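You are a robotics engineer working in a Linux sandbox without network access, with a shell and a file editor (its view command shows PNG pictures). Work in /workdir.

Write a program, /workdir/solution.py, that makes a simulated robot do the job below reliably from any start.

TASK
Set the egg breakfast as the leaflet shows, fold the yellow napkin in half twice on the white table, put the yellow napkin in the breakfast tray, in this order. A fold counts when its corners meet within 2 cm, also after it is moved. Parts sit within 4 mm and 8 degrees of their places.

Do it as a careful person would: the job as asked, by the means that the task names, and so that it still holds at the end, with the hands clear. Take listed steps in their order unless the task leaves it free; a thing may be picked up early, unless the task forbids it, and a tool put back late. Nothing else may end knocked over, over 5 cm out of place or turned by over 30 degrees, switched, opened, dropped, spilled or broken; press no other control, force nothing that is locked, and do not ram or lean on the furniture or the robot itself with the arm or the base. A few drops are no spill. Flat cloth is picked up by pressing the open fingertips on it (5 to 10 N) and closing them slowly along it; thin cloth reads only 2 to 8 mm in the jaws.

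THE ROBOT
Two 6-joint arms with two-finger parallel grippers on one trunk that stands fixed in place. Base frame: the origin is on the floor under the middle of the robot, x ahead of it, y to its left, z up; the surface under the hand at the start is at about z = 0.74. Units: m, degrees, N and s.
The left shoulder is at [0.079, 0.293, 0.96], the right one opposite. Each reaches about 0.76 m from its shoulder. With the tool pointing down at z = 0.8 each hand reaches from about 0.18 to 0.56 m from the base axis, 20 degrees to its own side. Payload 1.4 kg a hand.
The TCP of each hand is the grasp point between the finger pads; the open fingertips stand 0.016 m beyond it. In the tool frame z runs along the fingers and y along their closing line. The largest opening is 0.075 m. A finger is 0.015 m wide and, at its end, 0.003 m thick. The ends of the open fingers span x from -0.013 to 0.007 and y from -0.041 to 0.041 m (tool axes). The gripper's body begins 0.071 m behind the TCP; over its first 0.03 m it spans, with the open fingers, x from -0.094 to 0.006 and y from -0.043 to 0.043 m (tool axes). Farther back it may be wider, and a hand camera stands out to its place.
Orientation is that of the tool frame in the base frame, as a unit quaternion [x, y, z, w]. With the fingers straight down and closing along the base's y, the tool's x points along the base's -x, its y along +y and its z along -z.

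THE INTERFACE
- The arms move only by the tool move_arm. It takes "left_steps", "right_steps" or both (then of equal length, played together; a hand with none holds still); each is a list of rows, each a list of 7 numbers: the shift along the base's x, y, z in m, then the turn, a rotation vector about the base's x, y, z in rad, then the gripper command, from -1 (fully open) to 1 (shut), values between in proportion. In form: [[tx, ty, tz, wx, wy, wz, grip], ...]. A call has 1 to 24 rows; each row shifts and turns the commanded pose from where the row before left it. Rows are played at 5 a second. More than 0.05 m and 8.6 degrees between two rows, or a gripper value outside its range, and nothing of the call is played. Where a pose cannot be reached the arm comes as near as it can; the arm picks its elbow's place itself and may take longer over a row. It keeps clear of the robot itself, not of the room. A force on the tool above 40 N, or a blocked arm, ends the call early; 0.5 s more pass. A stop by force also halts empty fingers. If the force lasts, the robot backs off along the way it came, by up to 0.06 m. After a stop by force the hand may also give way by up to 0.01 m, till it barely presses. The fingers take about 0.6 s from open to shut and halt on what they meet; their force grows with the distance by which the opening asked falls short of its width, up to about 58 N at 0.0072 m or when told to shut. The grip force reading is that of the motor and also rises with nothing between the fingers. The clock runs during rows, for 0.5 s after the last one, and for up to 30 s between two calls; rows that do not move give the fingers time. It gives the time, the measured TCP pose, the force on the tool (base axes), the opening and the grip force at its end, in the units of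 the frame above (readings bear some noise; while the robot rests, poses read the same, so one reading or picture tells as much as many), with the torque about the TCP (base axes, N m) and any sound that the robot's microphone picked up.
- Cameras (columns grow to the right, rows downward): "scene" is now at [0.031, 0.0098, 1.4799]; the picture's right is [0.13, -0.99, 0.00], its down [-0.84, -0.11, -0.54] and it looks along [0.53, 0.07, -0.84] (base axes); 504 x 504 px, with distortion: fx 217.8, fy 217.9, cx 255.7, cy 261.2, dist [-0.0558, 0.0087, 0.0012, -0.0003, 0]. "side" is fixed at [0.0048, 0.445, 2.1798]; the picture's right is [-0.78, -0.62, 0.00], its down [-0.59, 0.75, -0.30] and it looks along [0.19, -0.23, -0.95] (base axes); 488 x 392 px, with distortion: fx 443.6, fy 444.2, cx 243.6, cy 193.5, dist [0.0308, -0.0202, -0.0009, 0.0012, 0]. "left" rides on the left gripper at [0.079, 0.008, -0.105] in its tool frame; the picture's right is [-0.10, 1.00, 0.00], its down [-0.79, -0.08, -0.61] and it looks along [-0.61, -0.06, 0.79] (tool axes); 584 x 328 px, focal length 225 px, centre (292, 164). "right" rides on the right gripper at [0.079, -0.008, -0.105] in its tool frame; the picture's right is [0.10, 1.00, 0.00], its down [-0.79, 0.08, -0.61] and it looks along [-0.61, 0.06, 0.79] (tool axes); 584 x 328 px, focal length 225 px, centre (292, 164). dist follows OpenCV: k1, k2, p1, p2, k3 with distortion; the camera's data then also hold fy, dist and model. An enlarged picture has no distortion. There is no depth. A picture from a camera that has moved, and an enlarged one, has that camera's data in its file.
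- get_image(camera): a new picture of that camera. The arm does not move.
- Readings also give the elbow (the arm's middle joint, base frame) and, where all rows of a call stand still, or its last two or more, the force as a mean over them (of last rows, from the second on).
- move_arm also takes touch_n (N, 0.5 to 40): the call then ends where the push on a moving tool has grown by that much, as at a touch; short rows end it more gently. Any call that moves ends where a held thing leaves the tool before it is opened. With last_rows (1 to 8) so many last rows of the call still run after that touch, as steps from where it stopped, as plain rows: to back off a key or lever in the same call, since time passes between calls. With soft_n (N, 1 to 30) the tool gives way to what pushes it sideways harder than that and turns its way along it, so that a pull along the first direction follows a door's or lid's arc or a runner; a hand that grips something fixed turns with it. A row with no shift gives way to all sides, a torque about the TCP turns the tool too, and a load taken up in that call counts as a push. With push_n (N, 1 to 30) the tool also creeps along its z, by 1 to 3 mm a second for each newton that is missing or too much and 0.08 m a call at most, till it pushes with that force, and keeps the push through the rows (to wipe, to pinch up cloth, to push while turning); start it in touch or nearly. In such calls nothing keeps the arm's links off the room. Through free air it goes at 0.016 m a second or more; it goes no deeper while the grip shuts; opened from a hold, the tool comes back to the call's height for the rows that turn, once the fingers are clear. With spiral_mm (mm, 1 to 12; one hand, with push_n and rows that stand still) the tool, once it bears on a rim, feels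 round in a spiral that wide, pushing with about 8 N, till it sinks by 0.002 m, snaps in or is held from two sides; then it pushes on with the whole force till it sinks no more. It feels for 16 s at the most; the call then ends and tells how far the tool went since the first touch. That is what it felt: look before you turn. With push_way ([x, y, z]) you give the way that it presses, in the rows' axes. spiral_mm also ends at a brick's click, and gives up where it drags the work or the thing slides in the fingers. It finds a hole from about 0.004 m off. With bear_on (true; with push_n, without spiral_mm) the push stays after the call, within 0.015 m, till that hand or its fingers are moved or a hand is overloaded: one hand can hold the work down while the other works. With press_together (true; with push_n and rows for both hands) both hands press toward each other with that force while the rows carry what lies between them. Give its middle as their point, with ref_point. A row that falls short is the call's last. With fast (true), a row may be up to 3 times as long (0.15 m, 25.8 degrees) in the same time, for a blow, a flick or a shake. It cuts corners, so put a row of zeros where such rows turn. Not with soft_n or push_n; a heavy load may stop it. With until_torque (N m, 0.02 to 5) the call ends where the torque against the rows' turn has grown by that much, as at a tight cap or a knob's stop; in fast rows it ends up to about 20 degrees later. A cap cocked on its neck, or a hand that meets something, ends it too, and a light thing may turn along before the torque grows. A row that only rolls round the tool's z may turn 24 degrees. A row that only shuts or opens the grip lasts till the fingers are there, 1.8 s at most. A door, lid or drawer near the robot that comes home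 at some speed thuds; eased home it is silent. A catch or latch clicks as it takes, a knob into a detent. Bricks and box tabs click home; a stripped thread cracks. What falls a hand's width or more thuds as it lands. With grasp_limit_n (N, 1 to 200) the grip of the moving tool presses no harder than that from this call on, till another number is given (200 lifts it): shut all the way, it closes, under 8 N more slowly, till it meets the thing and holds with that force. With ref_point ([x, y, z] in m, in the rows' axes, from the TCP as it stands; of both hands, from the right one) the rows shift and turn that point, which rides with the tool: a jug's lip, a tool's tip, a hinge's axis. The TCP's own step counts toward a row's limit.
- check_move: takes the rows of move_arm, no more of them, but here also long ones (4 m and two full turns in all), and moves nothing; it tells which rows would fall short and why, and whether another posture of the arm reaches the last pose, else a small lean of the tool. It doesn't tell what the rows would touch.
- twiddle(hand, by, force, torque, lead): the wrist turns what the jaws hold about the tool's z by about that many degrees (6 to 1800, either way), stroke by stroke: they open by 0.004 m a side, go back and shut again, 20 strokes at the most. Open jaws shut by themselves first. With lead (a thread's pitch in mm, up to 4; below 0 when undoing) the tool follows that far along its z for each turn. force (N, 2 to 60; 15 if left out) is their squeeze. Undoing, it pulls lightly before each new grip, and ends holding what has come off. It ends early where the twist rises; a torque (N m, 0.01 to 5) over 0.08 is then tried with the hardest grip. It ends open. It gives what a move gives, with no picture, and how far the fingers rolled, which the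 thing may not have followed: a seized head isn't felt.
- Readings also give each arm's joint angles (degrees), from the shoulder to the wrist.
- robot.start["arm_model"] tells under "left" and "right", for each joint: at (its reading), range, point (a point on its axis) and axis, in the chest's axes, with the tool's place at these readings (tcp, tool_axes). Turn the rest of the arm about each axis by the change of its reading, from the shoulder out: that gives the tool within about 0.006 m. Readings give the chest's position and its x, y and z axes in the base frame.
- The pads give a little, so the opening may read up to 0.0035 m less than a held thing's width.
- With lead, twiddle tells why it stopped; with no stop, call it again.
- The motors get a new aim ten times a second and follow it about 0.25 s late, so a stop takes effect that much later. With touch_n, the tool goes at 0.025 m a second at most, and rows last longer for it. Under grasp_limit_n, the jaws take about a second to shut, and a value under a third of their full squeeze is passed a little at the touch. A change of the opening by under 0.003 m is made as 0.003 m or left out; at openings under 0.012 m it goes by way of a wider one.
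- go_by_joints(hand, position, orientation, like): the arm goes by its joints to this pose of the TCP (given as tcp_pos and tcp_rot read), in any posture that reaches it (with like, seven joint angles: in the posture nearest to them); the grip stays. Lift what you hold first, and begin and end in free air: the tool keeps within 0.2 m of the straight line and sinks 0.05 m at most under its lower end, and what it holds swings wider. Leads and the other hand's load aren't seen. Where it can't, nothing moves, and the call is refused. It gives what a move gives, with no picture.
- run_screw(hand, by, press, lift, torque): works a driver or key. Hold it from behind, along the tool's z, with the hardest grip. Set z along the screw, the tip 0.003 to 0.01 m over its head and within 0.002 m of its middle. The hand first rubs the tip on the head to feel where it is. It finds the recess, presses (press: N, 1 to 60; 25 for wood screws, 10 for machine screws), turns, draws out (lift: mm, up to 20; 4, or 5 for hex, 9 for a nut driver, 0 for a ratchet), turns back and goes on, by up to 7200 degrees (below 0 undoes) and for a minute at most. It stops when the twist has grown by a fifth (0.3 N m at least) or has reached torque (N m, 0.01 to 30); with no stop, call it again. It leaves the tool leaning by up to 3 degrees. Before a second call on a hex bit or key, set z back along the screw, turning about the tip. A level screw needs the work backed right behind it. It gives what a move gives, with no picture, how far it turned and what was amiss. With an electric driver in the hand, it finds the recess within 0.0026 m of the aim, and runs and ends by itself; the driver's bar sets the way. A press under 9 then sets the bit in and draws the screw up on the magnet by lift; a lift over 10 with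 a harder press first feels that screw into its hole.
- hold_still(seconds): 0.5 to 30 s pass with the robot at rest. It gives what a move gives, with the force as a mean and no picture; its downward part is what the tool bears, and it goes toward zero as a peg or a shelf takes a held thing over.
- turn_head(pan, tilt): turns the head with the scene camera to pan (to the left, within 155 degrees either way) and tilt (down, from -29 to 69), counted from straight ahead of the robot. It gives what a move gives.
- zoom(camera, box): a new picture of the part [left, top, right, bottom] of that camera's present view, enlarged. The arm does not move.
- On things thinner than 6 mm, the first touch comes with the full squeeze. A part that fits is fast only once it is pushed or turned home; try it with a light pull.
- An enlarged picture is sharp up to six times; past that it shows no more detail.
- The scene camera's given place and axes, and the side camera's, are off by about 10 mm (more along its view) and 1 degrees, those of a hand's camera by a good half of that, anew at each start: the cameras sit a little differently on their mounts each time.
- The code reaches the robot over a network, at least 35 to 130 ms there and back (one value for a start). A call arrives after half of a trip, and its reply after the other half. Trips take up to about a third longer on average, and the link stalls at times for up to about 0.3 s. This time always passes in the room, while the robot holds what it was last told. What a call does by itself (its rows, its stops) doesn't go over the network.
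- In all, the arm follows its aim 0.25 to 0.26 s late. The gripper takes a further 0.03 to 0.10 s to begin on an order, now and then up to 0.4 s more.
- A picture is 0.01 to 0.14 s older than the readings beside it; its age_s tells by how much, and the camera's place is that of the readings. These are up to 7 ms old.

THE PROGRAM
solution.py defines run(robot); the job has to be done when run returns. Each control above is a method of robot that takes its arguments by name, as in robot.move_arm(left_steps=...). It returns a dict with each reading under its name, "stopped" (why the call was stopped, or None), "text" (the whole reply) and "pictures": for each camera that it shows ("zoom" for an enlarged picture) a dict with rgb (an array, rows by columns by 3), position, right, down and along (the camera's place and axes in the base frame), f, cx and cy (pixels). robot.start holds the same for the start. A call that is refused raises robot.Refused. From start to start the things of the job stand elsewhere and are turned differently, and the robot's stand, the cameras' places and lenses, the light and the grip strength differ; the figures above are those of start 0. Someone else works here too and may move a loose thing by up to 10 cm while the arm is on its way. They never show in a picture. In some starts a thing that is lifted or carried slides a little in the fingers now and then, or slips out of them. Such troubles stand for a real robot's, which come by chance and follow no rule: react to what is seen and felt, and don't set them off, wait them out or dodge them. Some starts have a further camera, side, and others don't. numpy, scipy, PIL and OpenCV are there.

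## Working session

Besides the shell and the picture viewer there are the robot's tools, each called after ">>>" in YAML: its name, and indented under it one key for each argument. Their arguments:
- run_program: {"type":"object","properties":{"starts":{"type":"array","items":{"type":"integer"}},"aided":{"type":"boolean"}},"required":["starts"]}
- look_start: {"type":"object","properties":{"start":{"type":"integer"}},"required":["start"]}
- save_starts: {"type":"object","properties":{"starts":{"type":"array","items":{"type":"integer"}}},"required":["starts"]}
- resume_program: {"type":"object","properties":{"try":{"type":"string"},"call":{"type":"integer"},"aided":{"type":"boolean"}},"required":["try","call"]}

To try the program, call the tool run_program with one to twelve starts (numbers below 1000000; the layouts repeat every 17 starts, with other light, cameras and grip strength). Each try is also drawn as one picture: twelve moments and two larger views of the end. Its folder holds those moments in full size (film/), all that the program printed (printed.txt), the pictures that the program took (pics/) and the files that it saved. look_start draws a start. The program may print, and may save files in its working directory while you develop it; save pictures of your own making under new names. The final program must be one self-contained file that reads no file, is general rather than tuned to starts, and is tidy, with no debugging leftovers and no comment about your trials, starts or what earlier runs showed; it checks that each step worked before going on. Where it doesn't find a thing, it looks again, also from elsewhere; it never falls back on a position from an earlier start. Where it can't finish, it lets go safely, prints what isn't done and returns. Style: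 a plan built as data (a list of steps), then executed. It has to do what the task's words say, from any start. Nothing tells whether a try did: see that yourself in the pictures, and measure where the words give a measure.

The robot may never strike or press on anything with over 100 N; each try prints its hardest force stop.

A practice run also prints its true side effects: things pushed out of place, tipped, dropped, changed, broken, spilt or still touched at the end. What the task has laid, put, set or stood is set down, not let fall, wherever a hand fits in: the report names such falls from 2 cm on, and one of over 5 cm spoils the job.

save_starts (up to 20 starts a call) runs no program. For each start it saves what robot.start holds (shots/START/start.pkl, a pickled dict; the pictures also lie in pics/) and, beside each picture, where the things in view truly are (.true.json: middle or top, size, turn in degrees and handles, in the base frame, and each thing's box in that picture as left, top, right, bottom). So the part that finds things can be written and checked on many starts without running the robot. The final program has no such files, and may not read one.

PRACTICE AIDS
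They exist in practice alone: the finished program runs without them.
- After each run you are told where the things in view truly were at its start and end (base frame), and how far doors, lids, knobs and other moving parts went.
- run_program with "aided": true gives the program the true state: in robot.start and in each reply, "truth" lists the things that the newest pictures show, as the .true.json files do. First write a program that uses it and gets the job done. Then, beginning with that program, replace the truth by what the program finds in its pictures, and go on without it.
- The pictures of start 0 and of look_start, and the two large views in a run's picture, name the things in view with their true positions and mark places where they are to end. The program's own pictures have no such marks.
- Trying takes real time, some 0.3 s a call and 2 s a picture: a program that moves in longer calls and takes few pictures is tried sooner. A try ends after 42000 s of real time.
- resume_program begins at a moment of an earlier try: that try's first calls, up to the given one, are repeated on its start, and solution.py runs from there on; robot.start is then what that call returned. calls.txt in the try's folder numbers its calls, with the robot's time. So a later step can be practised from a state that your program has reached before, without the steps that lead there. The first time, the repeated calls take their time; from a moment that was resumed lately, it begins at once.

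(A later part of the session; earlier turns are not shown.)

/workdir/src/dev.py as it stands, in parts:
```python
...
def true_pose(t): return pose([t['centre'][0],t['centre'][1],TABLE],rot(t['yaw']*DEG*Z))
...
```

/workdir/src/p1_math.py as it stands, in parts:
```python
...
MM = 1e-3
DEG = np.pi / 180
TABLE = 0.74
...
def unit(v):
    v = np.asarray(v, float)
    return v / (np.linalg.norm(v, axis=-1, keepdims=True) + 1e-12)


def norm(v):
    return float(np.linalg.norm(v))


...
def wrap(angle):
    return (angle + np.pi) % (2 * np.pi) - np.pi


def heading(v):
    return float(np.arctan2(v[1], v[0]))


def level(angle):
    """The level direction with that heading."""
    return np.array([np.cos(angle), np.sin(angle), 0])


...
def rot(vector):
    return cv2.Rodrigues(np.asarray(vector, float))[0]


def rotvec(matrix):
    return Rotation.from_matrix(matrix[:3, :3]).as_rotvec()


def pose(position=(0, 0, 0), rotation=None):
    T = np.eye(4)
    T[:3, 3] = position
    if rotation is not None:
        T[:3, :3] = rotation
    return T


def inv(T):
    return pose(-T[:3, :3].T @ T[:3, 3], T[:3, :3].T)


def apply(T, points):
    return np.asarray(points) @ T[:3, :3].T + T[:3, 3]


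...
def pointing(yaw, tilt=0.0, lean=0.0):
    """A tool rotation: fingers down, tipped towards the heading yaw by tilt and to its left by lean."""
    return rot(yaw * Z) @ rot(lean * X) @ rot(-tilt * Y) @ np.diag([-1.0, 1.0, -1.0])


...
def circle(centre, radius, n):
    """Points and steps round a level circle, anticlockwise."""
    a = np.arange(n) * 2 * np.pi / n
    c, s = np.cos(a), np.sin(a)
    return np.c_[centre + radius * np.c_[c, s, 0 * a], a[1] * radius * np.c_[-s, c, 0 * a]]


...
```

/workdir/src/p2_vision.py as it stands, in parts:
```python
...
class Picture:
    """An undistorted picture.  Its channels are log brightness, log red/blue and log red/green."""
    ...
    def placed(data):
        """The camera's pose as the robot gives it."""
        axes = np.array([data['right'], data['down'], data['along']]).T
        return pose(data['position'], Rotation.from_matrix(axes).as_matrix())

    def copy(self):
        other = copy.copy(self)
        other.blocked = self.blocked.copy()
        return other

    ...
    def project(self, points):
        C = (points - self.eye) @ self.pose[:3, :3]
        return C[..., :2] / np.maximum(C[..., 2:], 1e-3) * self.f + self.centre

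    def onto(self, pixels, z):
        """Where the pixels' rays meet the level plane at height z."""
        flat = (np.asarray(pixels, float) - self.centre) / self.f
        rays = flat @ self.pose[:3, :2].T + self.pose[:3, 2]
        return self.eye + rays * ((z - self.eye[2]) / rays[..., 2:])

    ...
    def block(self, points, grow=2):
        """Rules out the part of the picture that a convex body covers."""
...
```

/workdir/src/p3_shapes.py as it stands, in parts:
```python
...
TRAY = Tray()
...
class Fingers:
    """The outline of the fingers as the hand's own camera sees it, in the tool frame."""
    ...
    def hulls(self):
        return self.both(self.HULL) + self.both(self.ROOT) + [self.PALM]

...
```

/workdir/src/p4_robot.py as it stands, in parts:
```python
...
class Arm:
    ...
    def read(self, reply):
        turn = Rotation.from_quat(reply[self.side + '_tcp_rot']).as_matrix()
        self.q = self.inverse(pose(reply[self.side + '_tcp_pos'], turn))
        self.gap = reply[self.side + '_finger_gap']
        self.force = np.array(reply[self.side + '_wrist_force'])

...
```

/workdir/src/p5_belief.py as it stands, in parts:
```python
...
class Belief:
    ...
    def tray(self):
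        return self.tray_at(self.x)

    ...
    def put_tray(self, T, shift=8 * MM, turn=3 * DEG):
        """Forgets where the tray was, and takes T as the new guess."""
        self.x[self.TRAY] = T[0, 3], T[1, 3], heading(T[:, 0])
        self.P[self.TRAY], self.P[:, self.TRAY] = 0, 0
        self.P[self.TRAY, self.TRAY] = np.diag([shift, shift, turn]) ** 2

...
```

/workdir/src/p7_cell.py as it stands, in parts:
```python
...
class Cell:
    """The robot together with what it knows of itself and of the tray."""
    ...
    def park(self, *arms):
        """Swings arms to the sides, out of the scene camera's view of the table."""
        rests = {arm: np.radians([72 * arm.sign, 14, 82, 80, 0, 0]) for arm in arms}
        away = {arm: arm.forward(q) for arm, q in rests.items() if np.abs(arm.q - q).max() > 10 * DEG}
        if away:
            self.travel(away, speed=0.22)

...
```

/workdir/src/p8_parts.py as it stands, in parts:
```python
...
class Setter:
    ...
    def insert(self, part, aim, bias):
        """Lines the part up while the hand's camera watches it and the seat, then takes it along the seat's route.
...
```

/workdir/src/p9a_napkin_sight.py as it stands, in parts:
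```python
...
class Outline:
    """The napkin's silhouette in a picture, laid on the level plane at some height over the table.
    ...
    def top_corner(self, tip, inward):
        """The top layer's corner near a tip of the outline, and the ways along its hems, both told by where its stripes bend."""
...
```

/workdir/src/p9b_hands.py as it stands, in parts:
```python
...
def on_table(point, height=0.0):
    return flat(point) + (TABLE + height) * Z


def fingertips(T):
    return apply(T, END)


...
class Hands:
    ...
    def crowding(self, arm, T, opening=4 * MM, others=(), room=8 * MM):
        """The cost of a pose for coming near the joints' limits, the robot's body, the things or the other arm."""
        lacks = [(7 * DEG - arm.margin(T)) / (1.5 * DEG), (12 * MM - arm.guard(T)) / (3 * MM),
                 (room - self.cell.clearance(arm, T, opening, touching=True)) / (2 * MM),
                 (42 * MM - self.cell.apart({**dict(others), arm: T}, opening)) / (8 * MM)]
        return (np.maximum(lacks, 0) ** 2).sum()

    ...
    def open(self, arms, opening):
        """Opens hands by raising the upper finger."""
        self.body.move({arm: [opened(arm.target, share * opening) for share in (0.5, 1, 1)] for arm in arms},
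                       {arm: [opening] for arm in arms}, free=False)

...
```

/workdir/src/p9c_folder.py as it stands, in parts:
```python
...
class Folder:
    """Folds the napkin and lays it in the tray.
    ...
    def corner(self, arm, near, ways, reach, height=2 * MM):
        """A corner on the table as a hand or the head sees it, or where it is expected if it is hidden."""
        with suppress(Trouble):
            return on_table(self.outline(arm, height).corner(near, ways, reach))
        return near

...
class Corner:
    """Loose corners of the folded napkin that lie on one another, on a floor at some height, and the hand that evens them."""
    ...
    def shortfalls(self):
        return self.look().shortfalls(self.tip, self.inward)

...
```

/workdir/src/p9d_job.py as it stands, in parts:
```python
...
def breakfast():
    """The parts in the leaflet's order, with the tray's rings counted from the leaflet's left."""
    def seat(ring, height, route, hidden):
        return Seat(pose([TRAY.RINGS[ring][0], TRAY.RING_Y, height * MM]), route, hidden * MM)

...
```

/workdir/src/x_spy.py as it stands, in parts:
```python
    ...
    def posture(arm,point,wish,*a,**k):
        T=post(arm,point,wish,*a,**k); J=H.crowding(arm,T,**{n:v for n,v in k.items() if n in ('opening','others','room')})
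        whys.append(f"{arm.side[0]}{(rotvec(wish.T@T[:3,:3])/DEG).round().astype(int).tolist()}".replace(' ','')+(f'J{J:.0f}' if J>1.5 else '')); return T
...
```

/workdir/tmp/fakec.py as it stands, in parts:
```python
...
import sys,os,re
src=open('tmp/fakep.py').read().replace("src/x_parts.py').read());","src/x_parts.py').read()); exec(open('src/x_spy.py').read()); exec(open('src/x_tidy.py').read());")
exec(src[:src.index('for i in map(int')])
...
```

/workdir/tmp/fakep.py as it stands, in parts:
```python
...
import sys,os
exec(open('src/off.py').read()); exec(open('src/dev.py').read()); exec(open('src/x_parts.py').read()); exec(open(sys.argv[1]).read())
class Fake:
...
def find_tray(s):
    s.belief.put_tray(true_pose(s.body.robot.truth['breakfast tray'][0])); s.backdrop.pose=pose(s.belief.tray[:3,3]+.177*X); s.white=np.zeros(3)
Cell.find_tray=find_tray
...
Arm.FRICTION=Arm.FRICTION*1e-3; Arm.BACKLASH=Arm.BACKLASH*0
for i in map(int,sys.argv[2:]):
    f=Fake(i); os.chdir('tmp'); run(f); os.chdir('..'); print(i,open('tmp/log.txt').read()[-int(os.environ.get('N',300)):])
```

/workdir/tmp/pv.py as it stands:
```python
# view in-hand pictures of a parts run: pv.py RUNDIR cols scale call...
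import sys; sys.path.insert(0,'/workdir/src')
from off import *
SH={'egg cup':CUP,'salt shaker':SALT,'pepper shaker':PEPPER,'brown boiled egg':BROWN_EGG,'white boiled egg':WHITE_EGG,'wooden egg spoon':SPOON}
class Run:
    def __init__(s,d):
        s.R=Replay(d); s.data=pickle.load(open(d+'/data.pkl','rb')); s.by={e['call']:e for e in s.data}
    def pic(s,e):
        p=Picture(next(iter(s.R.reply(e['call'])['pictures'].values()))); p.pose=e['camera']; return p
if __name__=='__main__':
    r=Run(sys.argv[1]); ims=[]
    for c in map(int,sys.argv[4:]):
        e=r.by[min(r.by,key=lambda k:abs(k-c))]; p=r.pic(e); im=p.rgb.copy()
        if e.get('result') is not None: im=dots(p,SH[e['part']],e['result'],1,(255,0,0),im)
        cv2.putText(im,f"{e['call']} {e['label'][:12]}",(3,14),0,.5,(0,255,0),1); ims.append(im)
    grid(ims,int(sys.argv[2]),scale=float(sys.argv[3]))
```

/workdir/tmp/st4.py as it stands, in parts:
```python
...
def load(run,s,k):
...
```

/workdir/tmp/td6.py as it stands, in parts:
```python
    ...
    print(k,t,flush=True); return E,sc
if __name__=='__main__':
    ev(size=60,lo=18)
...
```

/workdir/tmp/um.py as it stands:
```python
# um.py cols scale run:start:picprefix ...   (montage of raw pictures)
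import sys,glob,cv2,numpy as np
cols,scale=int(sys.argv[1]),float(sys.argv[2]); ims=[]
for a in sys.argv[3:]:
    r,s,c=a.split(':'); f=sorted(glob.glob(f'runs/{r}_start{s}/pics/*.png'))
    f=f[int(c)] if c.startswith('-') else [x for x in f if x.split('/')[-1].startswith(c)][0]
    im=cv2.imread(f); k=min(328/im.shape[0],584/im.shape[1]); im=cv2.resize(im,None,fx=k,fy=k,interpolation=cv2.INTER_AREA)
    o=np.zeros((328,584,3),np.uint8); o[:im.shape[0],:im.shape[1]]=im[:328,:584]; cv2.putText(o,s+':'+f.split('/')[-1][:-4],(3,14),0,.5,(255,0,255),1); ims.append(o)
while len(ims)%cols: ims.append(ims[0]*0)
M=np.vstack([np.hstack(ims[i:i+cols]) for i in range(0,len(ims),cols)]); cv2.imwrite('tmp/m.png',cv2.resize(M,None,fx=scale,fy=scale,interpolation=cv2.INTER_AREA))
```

```bash
cd /workdir; grep -n "def virtual" -A8 src/*.py; cat > tmp/r1.py <<'E'
# reach of the in-tray strokes, with the parts seated
import sys,os
src=open('tmp/fakep.py').read().replace("exec(open(sys.argv[1]).read())","exec(open('src/x_spy.py').read())")
exec(src[:src.index('for i in map(int')])
def cell_for(i):
    f=Fake(i); r=f; 
    class R_: pass
    c=Cell(f); tr=[t for t in f.start['truth'] if t['name']=='breakfast tray'][0]
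    c.belief.put_tray(true_pose(tr)); c.backdrop.pose=pose(c.belief.tray[:3,3]+.177*X)
    for p in breakfast():
        p.pose=c.belief.tray@p.seat.pose; c.things.append(p)
    return c
if __name__=='__main__':
  for i in map(int,sys.argv[1:]):
    c=cell_for(i); F=Folder(c); c.park(*c.body.arms); tray=c.belief.tray; diagonal=.35*2**.5/2
    across=level(wrap(4*heading(tray[:3,0]))/4-45*DEG); far=apply(tray,TRAY.BED)+(diagonal/2+.004)*across
    C=Corner(F,far-(diagonal-.004)*across,across,TRAY.FLOOR); out=[]
    ws=[rot(a*DEG*Z)@across for a in (45,-45)]
    for k in (0,1):
        way=ws[k]; spot=C.tip+.007*ws[1-k]; opening=.048
        for arm in (C.arm,C.other):
          for side in (1,-1):
            R0=pointing(heading(side*np.cross(Z,way))); chosen=arm is C.arm and np.allclose(R0,C.across(way))
            wish=rot(3*DEG*np.cross(way,Z))@R0; lee=(3,8,8); needs=dict(opening=opening,room=4*MM)
            T=F.hands.posture(arm,on_table(spot+(opening/2+.0045)*way,C.floor),wish,lee,[.06*Z],**needs)
            cr=F.hands.crowding(arm,T,**needs); dv=rotvec(wish.T@T[:3,:3])
            out.append(f"{k}{arm.side[0]}{'*' if chosen else ' '}{cr:.0f}/{norm(dv/np.radians(lee)):.1f}")
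    print(i,np.round(tray[:2,3]*1e3),round(heading(tray[:3,1])/DEG),np.round(C.tip[:2]*1e3),' '.join(out),flush=True)
E
ls shots | head -40 | tr '\n' ' '; time python3 tmp/r1.py $(seq 0 16)
```

```text
src/x_cloth.py:21:def virtual(c):
src/x_cloth.py-22-    for (x,r),sh in zip(TRAY.RINGS,(CUP,SALT,PEPPER,CUP)):
src/x_cloth.py-23-        T=c.belief.tray@pose([x,TRAY.RING_Y,TRAY.FLOOR]); c.things.append(Thing(sh,T))
src/x_cloth.py-24-        if sh is CUP: c.things.append(Thing(BROWN_EGG,shifted(T,.019*Z)))
src/x_cloth.py-25-def hand(k):
src/x_cloth.py-26-    R=pointing(*k[3:]); return pose(k[:3]-R@np.array([np.clip(k[4]/.3,0,1)*6*MM,0,16*MM]),R)
src/x_cloth.py-27-def poses(ks): return {a:hand(k) for a,k in ks.items()}
src/x_cloth.py-28-def stance(c,wish,opening,flat=False,start=None):
src/x_cloth.py-29-    arms=list(wish)
--
src/x_spy.py:8:def virtual(c):
src/x_spy.py-9-    for (x,r),sh in zip(TRAY.RINGS,(CUP,SALT,PEPPER,CUP)):
src/x_spy.py-10-        T=c.belief.tray@pose([x,TRAY.RING_Y,TRAY.FLOOR]); c.things.append(Thing(sh,T))
src/x_spy.py-11-        if sh is CUP: c.things.append(Thing(BROWN_EGG,shifted(T,.019*Z)))
src/x_spy.py-12-def watch(robot,c,F,hands=True):
src/x_spy.py-13-    L,R=arms=c.body.arms; H=F.hands; robot.cloth=[]; look=c.belief.look; count={}
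src/x_spy.py-14-    if getattr(robot.__dict__.get('data'),'append',None) is None: robot.data=[]
src/x_spy.py-15-    def keep(*k):
src/x_spy.py-16-        p=look(*k)
0 1 10 11 12 13 14 15 16 2 3 4 5 6 7 8 9 0 [460. -20.] -6 [330.  76.] 0l 0/1.0 0l*0/0.0 0r 0/0.0 0r 0/4.1 1l*0/0.0 1l 0/3.5 1r 0/0.0 1r 0/1.0
1 [444. -28.] -5 [313.  66.] 0l 0/1.5 0l*0/0.0 0r 0/0.0 0r 0/4.1 1l*0/0.0 1l 0/3.0 1r 0/0.0 1r 0/1.0
2 [ 522. -155.] 6 [375. -88.] 0r*0/0.0 0r 0/0.2 0l 0/4.0 0l 0/1.1 1r*0/0.0 1r 3/4.7 1l 0/1.0 1l 0/1.2
3 [502. -83.] 8 [353. -21.] 0r*0/0.0 0r 0/1.1 0l 0/3.7 0l 0/0.0 1r*0/0.0 1r 0/3.9 1l 0/0.0 1l 0/1.2
4 [393. -63.] -2 [257.  24.] 0l 1/3.0 0l*0/0.0 0r 0/0.0 0r 0/3.8 1l*0/0.3 1l 0/2.9 1r 0/0.3 1r 0/2.4
5 [ 479. -115.] 0 [340. -33.] 0r*0/0.0 0r 0/1.9 0l 0/3.0 0l 0/0.0 1r*0/0.0 1r 0/2.9 1l 0/0.0 1l 0/1.9
6 [ 467. -162.] 1 [327. -83.] 0r*0/0.0 0r 0/1.2 0l 0/3.8 0l 0/0.0 1r*0/0.0 1r 0/3.4 1l 0/0.0 1l 0/1.3
7 [ 455. -119.] 5 [310. -50.] 0r*0/0.0 0r 0/1.4 0l 1/4.1 0l 0/0.0 1r*0/0.0 1r 0/3.2 1l 0/0.0 1l 0/0.8
8 [491. -28.] -3 [357.  61.] 0l 0/1.3 0l*0/0.0 0r 0/0.0 0r 0/3.3 1l*0/0.0 1l 0/3.4 1r 0/0.0 1r 0/1.8
9 [ 526. -123.] -2 [390. -36.] 0r*0/0.0 0r 0/1.7 0l 0/2.4 0l 0/0.0 1r*0/0.0 1r 0/3.2 1l 0/0.0 1l 0/2.7
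10 [ 525. -217.] -3 [ 391. -128.] 0r*0/0.0 0r 0/0.5 0l 3/3.1 0l 0/2.4 1r*0/0.0 1r 2/4.4 1l 0/2.6 1l 2/2.6
11 [406. -57.] 1 [266.  22.] 0l 0/3.2 0l*0/0.0 0r 0/0.0 0r 0/3.4 1l*0/0.0 1l 0/1.9 1r 0/0.0 1r 0/2.0
12 [ 461. -113.] -4 [328. -22.] 0r*0/0.0 0r 0/2.6 0l 0/2.6 0l 0/0.0 1r*0/0.0 1r 0/2.1 1l 0/0.0 1l 0/2.3
13 [ 410. -108.] -178 [382. -27.] 0r*0/0.0 0r 0/1.4 0l 0/2.8 0l 0/0.0 1r*0/0.0 1r 0/3.6 1l 0/0.0 1l 0/2.2
14 [477. -71.] -178 [449.  10.] 0l 0/1.7 0l*0/0.4 0r 0/0.6 0r 0/1.4 1l*0/0.5 1l 0/3.2 1r 0/0.4 1r 0/4.0
15 [ 404. -137.] -3 [270. -48.] 0r*0/0.0 0r 0/2.8 0l 0/3.6 0l 0/0.0 1r*0/0.0 1r 0/2.4 1l 0/0.0 1l 0/1.5
16 [ 495. -242.] -2 [ 359. -155.] 0r*0/0.0 0r 0/0.1 0l 4/3.7 0l 0/2.5 1r*0/0.0 1r 2/4.7 1l 0/2.8 1l 2/3.0
real	0m54.147s
user	0m53.998s
sys	0m0.067s
```

```bash
cd /workdir; grep -E "^354" -A12 tmp/res/042.txt | head -14 | cut -c1-300; cat > tmp/r2.py <<'E'
import sys; sys.argv=sys.argv[:1]
exec(open('tmp/r1.py').read().split("if __name__")[0])
c=cell_for(14); F=Folder(c); c.park(*c.body.arms); tray=c.belief.tray; diagonal=.35*2**.5/2
across=level(wrap(4*heading(tray[:3,0]))/4-45*DEG); far=apply(tray,TRAY.BED)+(diagonal/2+.004)*across
for off in (-.006,-.012,-.018):
  for turn in (-12,0,12):
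    C=Corner(F,far-(diagonal-.004)*across+off*X,across,TRAY.FLOOR); out=[]
    ws=[rot((a+turn)*DEG*Z)@across for a in (45,-45)]
    for k in (0,1):
        way=ws[k]; spot=C.tip+.015*ws[1-k]; opening=.048
        for arm in (C.arm,):
            R0=C.across(way)
            wish=rot(3*DEG*np.cross(way,Z))@R0; lee=(3,8,8); needs=dict(opening=opening,room=4*MM)
            T=F.hands.posture(arm,on_table(spot+(opening/2+.0045)*way,C.floor),wish,lee,[.06*Z],**needs)
            cr=F.hands.crowding(arm,T,**needs); dv=rotvec(wish.T@T[:3,:3])
            out.append(f"{k}{arm.side[0]} {cr:.0f}/{norm(dv/np.radians(lee)):.1f} {np.round(dv/DEG)}")
    print(off,turn,np.round(apply(inv(tray),C.tip)*1e3),' '.join(out),flush=True)
E
python3 tmp/r2.py; python3 - <<'E'
import sys; sys.path.insert(0,'tmp'); sys.path.insert(0,'src')
from pv import *
for n in ('408','412'):
    p=load(f'runs/042_start354/pics/{n}_left.png')
    blue=p.channels.reshape(-1,3); w=blue[blue[:,1]<=np.percentile(blue[:,1],30)+.1]; w=np.median(w[w[:,0]>=np.median(w[:,0])],0)
    o=Outline(p,w,.008); inward=unit([1,-1,0]); g=p.onto(np.array([292.,110]),TABLE)
    t=o.corner(g,[rot(t*DEG*Z)@-inward for t in (45,-45)],.09); print(t,o.top_corner(t,inward),o.shortfalls(t,inward))
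E
```

```text
354 tray .475 -.073 92 | .338 .006 .344 -.161 | .344 -.161 .338 .006 | .342 -.105 .340 -.051 | .396 -.076 92 | .528 -.068 | [[0.452, 0.008, 0.746], [0.47, 0.0, 0.752], [0.474, 0.006, 0.75], [0.458, 0.01, 0.749]]
355 tray .400 -.139 -93 | .538 -.062 .530 -.229 | .538 -.062 .530 -.229 | .534 -.119 .532 -.173 | .479 -.144 -93 | .340 -.130 | [[0.261, -0.057, 0.746], [0.269, -0.057, 0.762], [0.26, -0.074, 0.761], [0.265, -0.059, 0.751]]
-0.006 -12 [82. 31.  6.] 0l 0/0.1 [ 0. -1.  1.] 1l 0/0.6 [-0. -5. -1.]
-0.006 0 [82. 31.  6.] 0l 0/0.5 [-0. -4.  0.] 1l 0/0.6 [ 0. -5.  0.]
-0.006 12 [82. 31.  6.] 0l 0/0.6 [ 0. -5. -0.] 1l 0/0.5 [ 0. -4. -0.]
-0.012 -12 [82. 37.  6.] 0l 0/0.0 [0. 0. 0.] 1l 0/0.5 [-0. -4.  0.]
-0.012 0 [82. 37.  6.] 0l 0/0.3 [ 0. -2.  1.] 1l 0/0.5 [-0. -3. -2.]
-0.012 12 [82. 37.  6.] 0l 0/0.4 [-0. -3.  1.] 1l 0/0.3 [-0. -2. -1.]
-0.018 -12 [82. 43.  6.] 0l 1/1.0 [ 1. -6. -4.] 1l 0/0.3 [ 0. -3. -0.]
-0.018 0 [82. 43.  6.] 0l 0/0.1 [ 0. -1.  1.] 1l 0/0.3 [-0. -2. -1.]
-0.018 12 [82. 43.  6.] 0l 0/0.3 [-0. -2.  1.] 1l 0/0.1 [-0. -1.  1.]
[ 0.45 -0.03  0.75] (array([ 0.47, -0.06,  0.75]), array([[ 1., -0.,  0.],
       [ 0., -1.,  0.]])) [(0.020999999999971902, array([ 0.45, -0.07,  0.75]), array([ 1., -0.,  0.])), (0.03087397720738875, array([ 0.48, -0.03,  0.75]), array([ 0., -1.,  0.]))]
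[ 0.47 -0.05  0.75] (array([ 0.49, -0.07,  0.75]), array([[ 1., -0.,  0.],
       [ 0., -1.,  0.]])) [(0.0189999999999752, array([ 0.47, -0.08,  0.75]), array([ 1., -0.,  0.])), (0.02886549554534508, array([ 0.5 , -0.04,  0.75]), array([ 0., -1.,  0.]))]
```

```bash
cd /workdir; for s in 344 346 347 349 353 354 355; do echo $s $(tail -7 runs/042_start$s/calls.txt | awk '{printf "%s %s, ", $2, $4}'); done; sed -n '/def look/,/def /p' src/p5_belief.py; sed -n '/^class Body/,$p' src/p4_robot.py; ls runs/042_start354
```

```text
344 703.6 move_arm, 706.0 move_arm, 706.0 get_image, 709.6 move_arm, 712.7 move_arm, 712.8 zoom, 712.9 zoom,
346 811.1 move_arm, 813.2 move_arm, 815.6 move_arm, 815.6 get_image, 821.1 move_arm, 821.1 zoom, 821.2 zoom,
347 697.5 move_arm, 699.6 move_arm, 702.0 move_arm, 702.0 get_image, 707.6 move_arm, 707.7 zoom, 707.8 zoom,
349 585.9 move_arm, 588.0 move_arm, 590.4 move_arm, 590.4 get_image, 595.7 move_arm, 595.8 zoom, 595.8 zoom,
353 708.8 move_arm, 711.0 move_arm, 713.4 move_arm, 713.4 get_image, 718.7 move_arm, 718.8 zoom, 718.9 zoom,
354 667.5 move_arm, 669.9 move_arm, 669.9 get_image, 673.5 move_arm, 676.6 move_arm, 676.7 zoom, 676.9 zoom,
355 696.5 move_arm, 698.6 move_arm, 701.0 move_arm, 701.0 get_image, 706.8 move_arm, 706.8 zoom, 706.9 zoom,
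    def look(self, arm=None, around=None):
        """A picture with its true pose: the whole view, or one enlarged to hold the points `around`."""
        name = arm.side if arm else 'scene'
        lens, camera = self.body.lenses[name], self.camera(arm, self.x)
        picture = self.body.picture(name, None if around is None else frame(lens, apply(inv(camera), around)))
        picture.pose = camera
        if arm:
            for hull in Fingers(arm.gap).hulls():
                picture.block(apply(arm.pose, hull), 3 * picture.f / lens['f'])
        return picture

    def observe(self, camera, relative, slack, fitted, least):
class Body:
    """Both arms and the cameras."""

    def __init__(self, robot):
        self.robot = robot
        self.left, self.right = self.arms = [Arm(side, robot.start) for side in ('left', 'right')]
        self.lenses = dict(robot.start['pictures'])

    def call(self, control, **arguments):
        reply = getattr(self.robot, control)(**arguments)
        for arm in self.arms:
            arm.read(reply)
        return reply

    def play(self, aims, openings=None, **options):
        """Commands the aims, a list of poses for each arm, row by row.

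        Returns the last reply, which tells as `left_over` how many aims were cut off by one that fell short.
        """
        rows, left_over, length = {arm: [] for arm in aims}, [], max(map(len, aims.values()))
        for k in range(length):
            steps = {}
            for arm, path in aims.items():
                aim = path[min(k, len(path) - 1)]
                steps[arm], arm.aim = motion(aim @ inv(arm.aim), arm.aim[:3, 3]), aim
                if openings and arm in openings:
                    arm.opening = openings[arm][min(k, len(openings[arm]) - 1)]
            parts = 1 + int(max(max(norm(s[:3]) / 0.049, norm(s[3:]) / (8.4 * DEG)) for s in steps.values()))
            for arm, step in steps.items():
                rows[arm] += [[*(step / parts).tolist(), grip_command(arm.opening)]] * parts
            left_over += [length - 1 - k] * parts
        size = int(np.ceil(len(left_over) / np.ceil(len(left_over) / 24)))
        for k in range(0, len(left_over), size):
            reply = self.call('move_arm', **{arm.side + '_steps': r[k:k + size] for arm, r in rows.items()}, **options)
            short = re.search(r'out of reach[^\n]*?row (\d+)', reply['text'])
            if reply['stopped'] or short:
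                break
        if reply['stopped'] or short:
            for arm in aims:
                arm.lose_track()
        if "robot's body" in reply['text']:
            raise Trouble('an arm came too near the robot itself')
        return dict(reply, left_over=left_over[k + int(short[1]) - 1] if short and not reply['stopped'] else 0)

    def move(self, paths, openings=None, rest=0, free=True, pushes=(0 * Z,), **options):
        """Takes the tools along true poses, with a push for each row if given.

        Only a move through free air teaches the joints' lags.
        """
        before = {arm: arm.q for arm in paths}
        for arm, path in paths.items():
            if arm.margin(path[-1]) < -1.5 * DEG:
                raise Trouble(f'the {arm.side} arm cannot reach there')
        aims = {arm: [arm.aim_at(T, pushes[min(k, len(pushes) - 1)]) for k, T in enumerate(path + path[-1:] * rest)]
                for arm, path in paths.items()}
        reply = self.play(aims, openings, **options)
        if reply['stopped'] and free:
            raise Trouble('a move was stopped: ' + str(reply['stopped']))
        if reply['left_over']:
            done = max(map(len, aims.values())) - reply['left_over']
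            paths, openings = ({arm: beyond(rows, done) for arm, rows in plan.items()} for plan in (paths, openings or {}))
            return self.move(paths, openings, min(rest, reply['left_over'] - 1), free, beyond(pushes, done), **options)
        for arm in paths:
            if free:
                arm.learn(before[arm])
        return reply

    def settle(self, targets, within=0.6 * MM, tries=4):
        """Corrects the tools until they rest at their targets."""
        for _ in range(tries):
            off = {arm: T for arm, T in targets.items() if norm(arm.pose[:3, 3] - T[:3, 3]) > within}
            if not off:
                break
            for arm in off:
                arm.goal = arm.q
            self.move({arm: [T] for arm, T in off.items()}, rest=1)

    def adjust(self, arm, T, speed=0.05, **options):
        """Takes a tool from where it has come to rest to a pose nearby."""
        arm.goal = arm.q
        return self.move({arm: arm.line(T, speed)}, rest=1, **options)

    def grip(self, arm, opening, rows=1, **options):
        """Changes the opening evenly over so many rows."""
        openings = np.linspace(min(arm.opening, OPEN), opening, rows + 1)[1:]
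        return self.play({arm: [arm.aim] * rows}, {arm: openings}, **options)

    def picture(self, camera, box=None):
        """The camera's whole picture, or an enlarged part of it."""
        if box is None:
            return Picture(self.robot.get_image(camera=camera)['pictures'][camera])
        return Picture(self.robot.zoom(camera=camera, box=[int(round(v)) for v in box])['pictures']['zoom'])

    def turn_head(self, pan, tilt):
        self.call('turn_head', pan=pan, tilt=tilt)
        self.lenses['scene'] = self.robot.get_image(camera='scene')['pictures']['scene']
calls.txt
film
film.png
pics
printed.txt
solution.py
```

```bash
cd /workdir; cat tmp/pv.py | head -30; cat > tmp/r3.py <<'E'
import sys,pickle; sys.path.insert(0,'tmp'); sys.path.insert(0,'src')
from pv import *
st=pickle.load(open('shots/14/start.pkl','rb'))
T0=pose(st['left_tcp_pos'],Rotation.from_quat(st['left_tcp_rot']).as_matrix()); mount=inv(T0)@Picture.placed(st['pictures']['left'])
for n in ('408','412'):
    p=load(f'runs/042_start354/pics/{n}_left.png'); T=p.pose@inv(mount)
    for hull in Fingers(0).hulls(): p.block(apply(T,hull),3)
    blue=p.channels.reshape(-1,3); w=blue[blue[:,1]<=np.percentile(blue[:,1],30)+.1]; w=np.median(w[w[:,0]>=np.median(w[:,0])],0)
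    o=Outline(p,w,.008); inward=unit([1,-1,0]); g=p.onto(np.array([292.,110]),TABLE)
    t=o.corner(g,[rot(t*DEG*Z)@-inward for t in (45,-45)],.09)
    print(n,'tool',np.round(fingertips(T)*1e3),np.round(T[:3,2],2),'tip',np.round(t*1e3),p.project(t))
    try:
        c,ways=o.top_corner(t,inward); print(np.round(c*1e3),p.project(c),[(round(l*1e3),np.round(s*1e3),p.project(s)) for l,s,_ in o.shortfalls(t,inward)])
    except Trouble as e: print(e)
    im=cv2.imread(f'runs/042_start354/pics/{n}_left.png'); im=cv2.resize(im,None,fx=4,fy=4,interpolation=cv2.INTER_CUBIC)
    for q,op in zip(o.pixels,o.open): cv2.circle(im,tuple(int(v) for v in (q+.5)*4),1,(0,255,0) if op else (0,0,255),-1)
    for q,col in [(t,(255,0,0)),(c,(255,0,255))]+[(s,(0,0,0)) for l,s,_ in o.shortfalls(t,inward)]: cv2.circle(im,tuple(int(v) for v in (p.project(q)+.5)*4),6,col,2)
    cv2.imwrite(f'tmp/m.png',im[250:1050,900:2100])
E
python3 tmp/r3.py
```

```text
# view in-hand pictures of a parts run: pv.py RUNDIR cols scale call...
import sys; sys.path.insert(0,'/workdir/src')
from off import *
SH={'egg cup':CUP,'salt shaker':SALT,'pepper shaker':PEPPER,'brown boiled egg':BROWN_EGG,'white boiled egg':WHITE_EGG,'wooden egg spoon':SPOON}
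class Run:
    def __init__(s,d):
        s.R=Replay(d); s.data=pickle.load(open(d+'/data.pkl','rb')); s.by={e['call']:e for e in s.data}
    def pic(s,e):
        p=Picture(next(iter(s.R.reply(e['call'])['pictures'].values()))); p.pose=e['camera']; return p
if __name__=='__main__':
    r=Run(sys.argv[1]); ims=[]
    for c in map(int,sys.argv[4:]):
        e=r.by[min(r.by,key=lambda k:abs(k-c))]; p=r.pic(e); im=p.rgb.copy()
        if e.get('result') is not None: im=dots(p,SH[e['part']],e['result'],1,(255,0,0),im)
        cv2.putText(im,f"{e['call']} {e['label'][:12]}",(3,14),0,.5,(0,255,0),1); ims.append(im)
    grid(ims,int(sys.argv[2]),scale=float(sys.argv[3]))
408 tool [425.  -4. 793.] [ 0.1  -0.13 -0.99] tip [448. -31. 748.] [305.3 137.4]
[468. -61. 748.] [315.67 162.78] [(16, array([468., -68., 748.]), array([314.06, 167.54])), (31, array([472., -28., 748.]), array([331.72, 138.27]))]
412 tool [461. -31. 840.] [ 0.13 -0.16 -0.98] tip [469. -47. 748.] [286.61  91.97]
[488. -72. 748.] [298.8  115.67] [(19, array([471., -79., 748.]), array([281.93, 118.74])), (29, array([495., -44., 748.]), array([313.13,  93.09]))]
```

View /workdir/tmp/m.png

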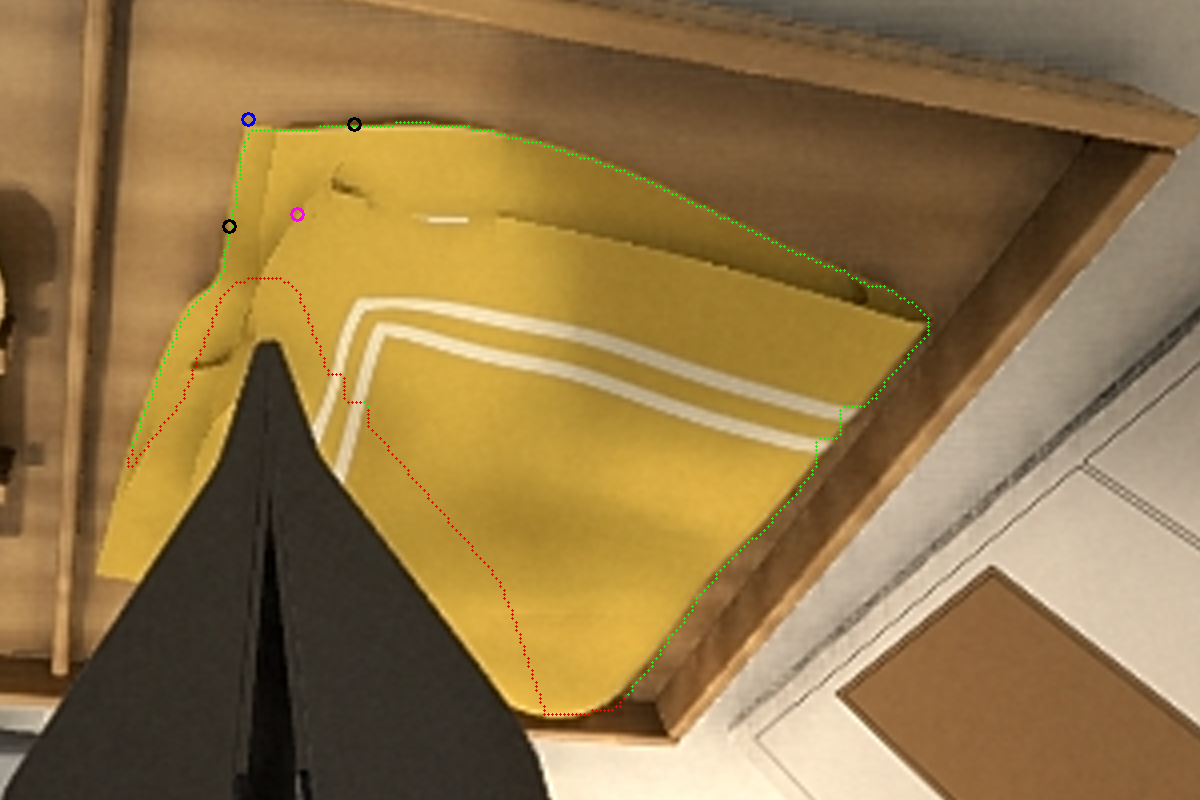

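```bash
cd /workdir; sed -n '/def see_tray/,/^    def feel/p' src/p5_belief.py; cat > tmp/r4.py <<'E'
import sys,pickle; sys.path.insert(0,'tmp'); sys.path.insert(0,'src')
from pv import *
st=pickle.load(open('shots/14/start.pkl','rb'))
T0=pose(st['left_tcp_pos'],Rotation.from_quat(st['left_tcp_rot']).as_matrix()); mount=inv(T0)@Picture.placed(st['pictures']['left'])
print(np.round(mount,3))
tray=pose([.475,-.073,TABLE],rot(182*DEG*Z)); H=.022
pts={'408':[((.12,.172,H),(65,60)),((.12,-.172,H),(570,146)),((-.12,-.172,H),(416,286)),((.112,.052,.014),(279,107)),((.112,-.164,.006),(538,148))],
     '412':[((.12,.172,H),(55,2)),((.12,-.172,H),(526,92)),((-.12,-.172,H),(395,247)),((.112,.052,.014),(249,50)),((-.112,.052,.014),(241,231))]}
for n,P in pts.items():
    p=load(f'runs/042_start354/pics/{n}_left.png'); W=np.array([apply(tray,np.array(a)*[-1,1,1]) for a,b in P]); U=np.array([b for a,b in P],float)
    for sx in (1,-1):
        W=np.array([apply(tray,np.array(a)*[sx,1,1]) for a,b in P])
        K=np.array([[p.f,0,p.centre[0]],[0,p.f,p.centre[1]],[0,0,1]]); C=inv(p.pose)
        ok,r,t=cv2.solvePnP(W,U,K,None,rotvec(C).copy(),C[:3,3].copy(),True); C=inv(pose(t.ravel(),rot(r.ravel())))
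        e=cv2.projectPoints(W,r,t,K,None)[0][:,0]-U; T=C@inv(mount); R=p.pose@inv(mount)
        print(n,sx,'res',np.abs(e).max().round(1),'true',np.round(fingertips(T)*1e3),np.round(T[:3,2],2),'read',np.round(fingertips(R)*1e3),np.round(R[:3,2],2))
E
python3 tmp/r4.py; ls runs/042_start354/pics | tail -12; cat runs/042_start354/pics/408_left.json | head -40 | tr -d '\n '
```

```text
    def see_tray(self, arm, pictures, within, load=(), search=False, least=0.3, hint=None):
        """Learns from the tray's edges, which lie `within` some distance of where they should, or have to be searched for.

        A hint is a pose at which the tray has been seen in these pictures.
        """
        def fitted(T, doubt):
            fits = [Fit(shape, pictures, T, doubt, within)]
            if hint is not None:
                fits.append(Fit(shape, pictures, T, doubt, 3 * MM, x=motion(hint @ inv(T), T[:3, 3])))
            ways, turns = ((X, Y), (0, -4, 4, -8, 8)) if arm else ((X, Y, 2.5 * unit(pictures[0].eye - T[:3, 3])), (0, -1, 1))
            main = np.linalg.eigh(doubt[:3, :3])[1][:, -1]
            for share, enough in ((0, 0.75), (1.5, 0.6), (-1.5, 0.6), (3, 0.6), (-3, 0.6)):
                if search and max(fit.support for fit in fits) < enough:
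                    lead = share * doubt[:, :3] @ main / np.sqrt(main @ doubt[:3, :3] @ main)
                    fits.append(seek(pictures[0], shape, T, doubt, T[:3, 3], 2 * within, ways, np.outer(turns, DEG * Z), lead))
            return max(fits, key=lambda fit: fit.support - fit.strain / 400)

        shape = Laden(load)
        slack = (spread(1.8 * MM, 0.3 * DEG) if arm else spread(0.6 * MM, 0.15 * DEG)) * (8 if within > 30 * MM else 1)
        return self.observe(pictures[0].pose, lambda x: inv(self.camera(arm, x)) @ self.tray_at(x), slack, fitted, least)

    def see_fingers(self, arm, picture):
        """Learns from the fingers' outline how the hand's camera is mounted."""
        blocked, picture.blocked = picture.blocked, np.zeros_like(picture.blocked)
        ways = (picture.pose[:3, :3] * [1, 1, 2]).T
        fit = self.observe(picture.pose, lambda x: inv(self.mount(arm, x)), spread(0.3 * MM, 0.1 * DEG),
                           lambda T, doubt: seek(picture, Fingers(arm.gap), T, doubt, T[:3, 3], 14 * MM, ways), 0.65)
        if fit:
            self.P[self.MOUNT[arm.side]] = self.P[:, self.MOUNT[arm.side]] = 0
        picture.pose, picture.blocked = self.camera(arm, self.x), blocked
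        return fit


def frame(lens, points):
    """The box of a camera's picture, in its own proportions, that holds points of the camera's frame."""
    size = np.array(lens['rgb'].shape[1::-1], float)
    pixels = points[:, :2] / np.maximum(points[:, 2:], 0.02) * lens['f'] + [lens['cx'], lens['cy']]
    low, high = np.clip(pixels.min(0), 0, size), np.clip(pixels.max(0), 0, size)
    half = size * max(((high - low) / size).max(), 1 / 6) / 2
    middle = np.clip((low + high) / 2, half, size - half)
    return np.r_[middle - half, middle + half]
[[-0.1  -0.79 -0.61  0.08]
 [ 0.99 -0.08 -0.06  0.01]
 [-0.   -0.61  0.79 -0.1 ]
 [ 0.    0.    0.    1.  ]]
408 1 res 4.2 true [ 380. -119.  777.] [-0.    0.03 -1.  ] read [425.  -4. 793.] [ 0.1  -0.13 -0.99]
408 -1 res 96.0 true [597.  -8. 778.] [ 0.48 -0.65 -0.59] read [425.  -4. 793.] [ 0.1  -0.13 -0.99]
412 1 res 2.0 true [401. -93. 817.] [ 0.01  0.03 -1.  ] read [461. -31. 840.] [ 0.13 -0.16 -0.98]
412 -1 res 24.2 true [556. -84. 718.] [0.02 0.03 1.  ] read [461. -31. 840.] [ 0.13 -0.16 -0.98]
382_zoom.json
382_zoom.png
391_left.json
391_left.png
408_left.json
408_left.png
412_left.json
412_left.png
415_zoom.json
415_zoom.png
416_zoom.json
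416_zoom.png
{"position":[0.3971,0.0882,0.9004],"right":[0.9714,0.227,0.0693],"down":[0.1078,-0.6823,0.723],"along":[0.2114,-0.6949,-0.6873],"f":224.8,"cx":292.0,"cy":164.0,"age_s":0.116}
```

```bash
cd /workdir; python3 tmp/um.py 4 0.62 042:344:-4 042:344:-3 042:349:-4 042:349:-3 042:353:-4 042:353:-3 042:355:-4 042:355:-3 042:347:-4 042:347:-3 042:354:-4 042:354:-3; diff runs/042_start354/solution.py tmp/final_042.py | head -30; cat src/p[0-9]*.py | diff - runs/042_start354/solution.py | head -40
```

```text
(no output)
```

View /workdir/tmp/m.png

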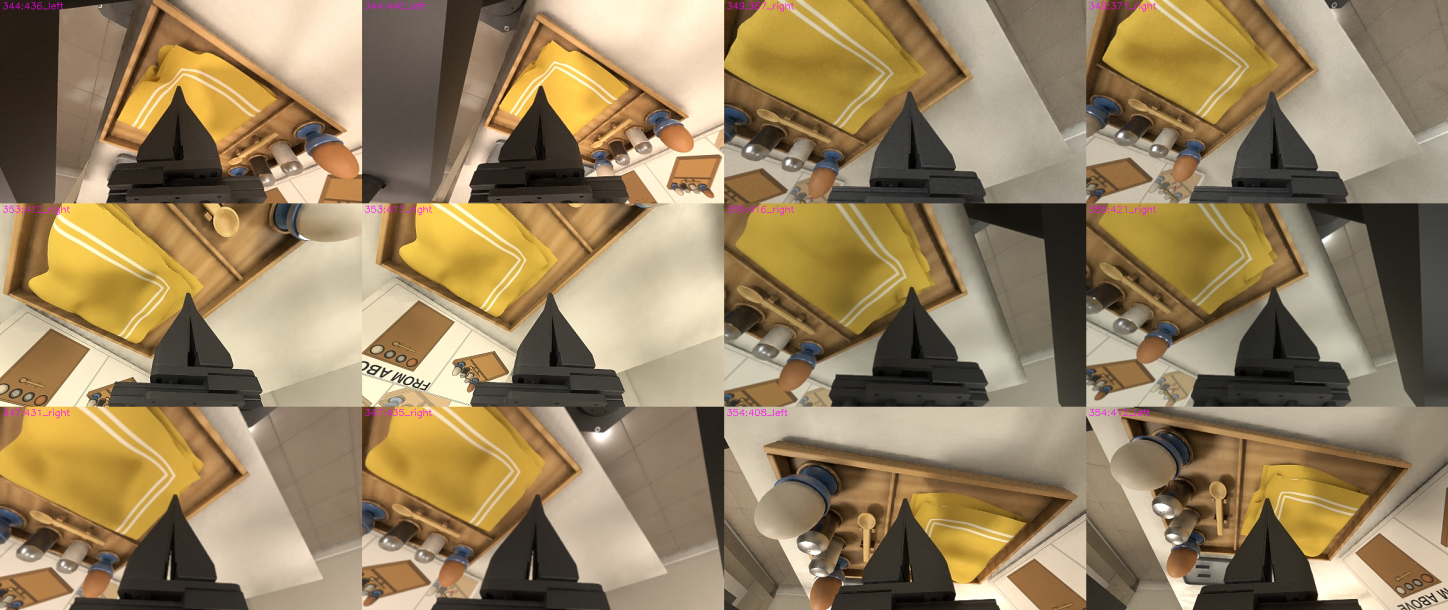

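```bash
cd /workdir; python3 - <<'E'
import cv2,glob,numpy as np
F=sorted(glob.glob('runs/042_start355/pics/*.png')); print(F[-8:])
a=[cv2.resize(cv2.imread(f)[20:170,200:400],None,fx=3,fy=3,interpolation=cv2.INTER_CUBIC) for f in F[-4:-2]]
z=cv2.imread(F[-2]); z=cv2.resize(z,(450,450))
b=[cv2.resize(cv2.imread(f),(800,450)) for f in F[-6:-4]]
top=np.hstack(a+[z]); bot=np.hstack(b); bot=np.pad(bot,((0,0),(0,top.shape[1]-bot.shape[1]),(0,0)))
cv2.imwrite('tmp/m.png',np.vstack([top,bot]))
E
```

```text
['runs/042_start355/pics/379_left.png', 'runs/042_start355/pics/381_zoom.png', 'runs/042_start355/pics/392_zoom.png', 'runs/042_start355/pics/399_left.png', 'runs/042_start355/pics/416_right.png', 'runs/042_start355/pics/421_right.png', 'runs/042_start355/pics/423_zoom.png', 'runs/042_start355/pics/424_zoom.png']
```

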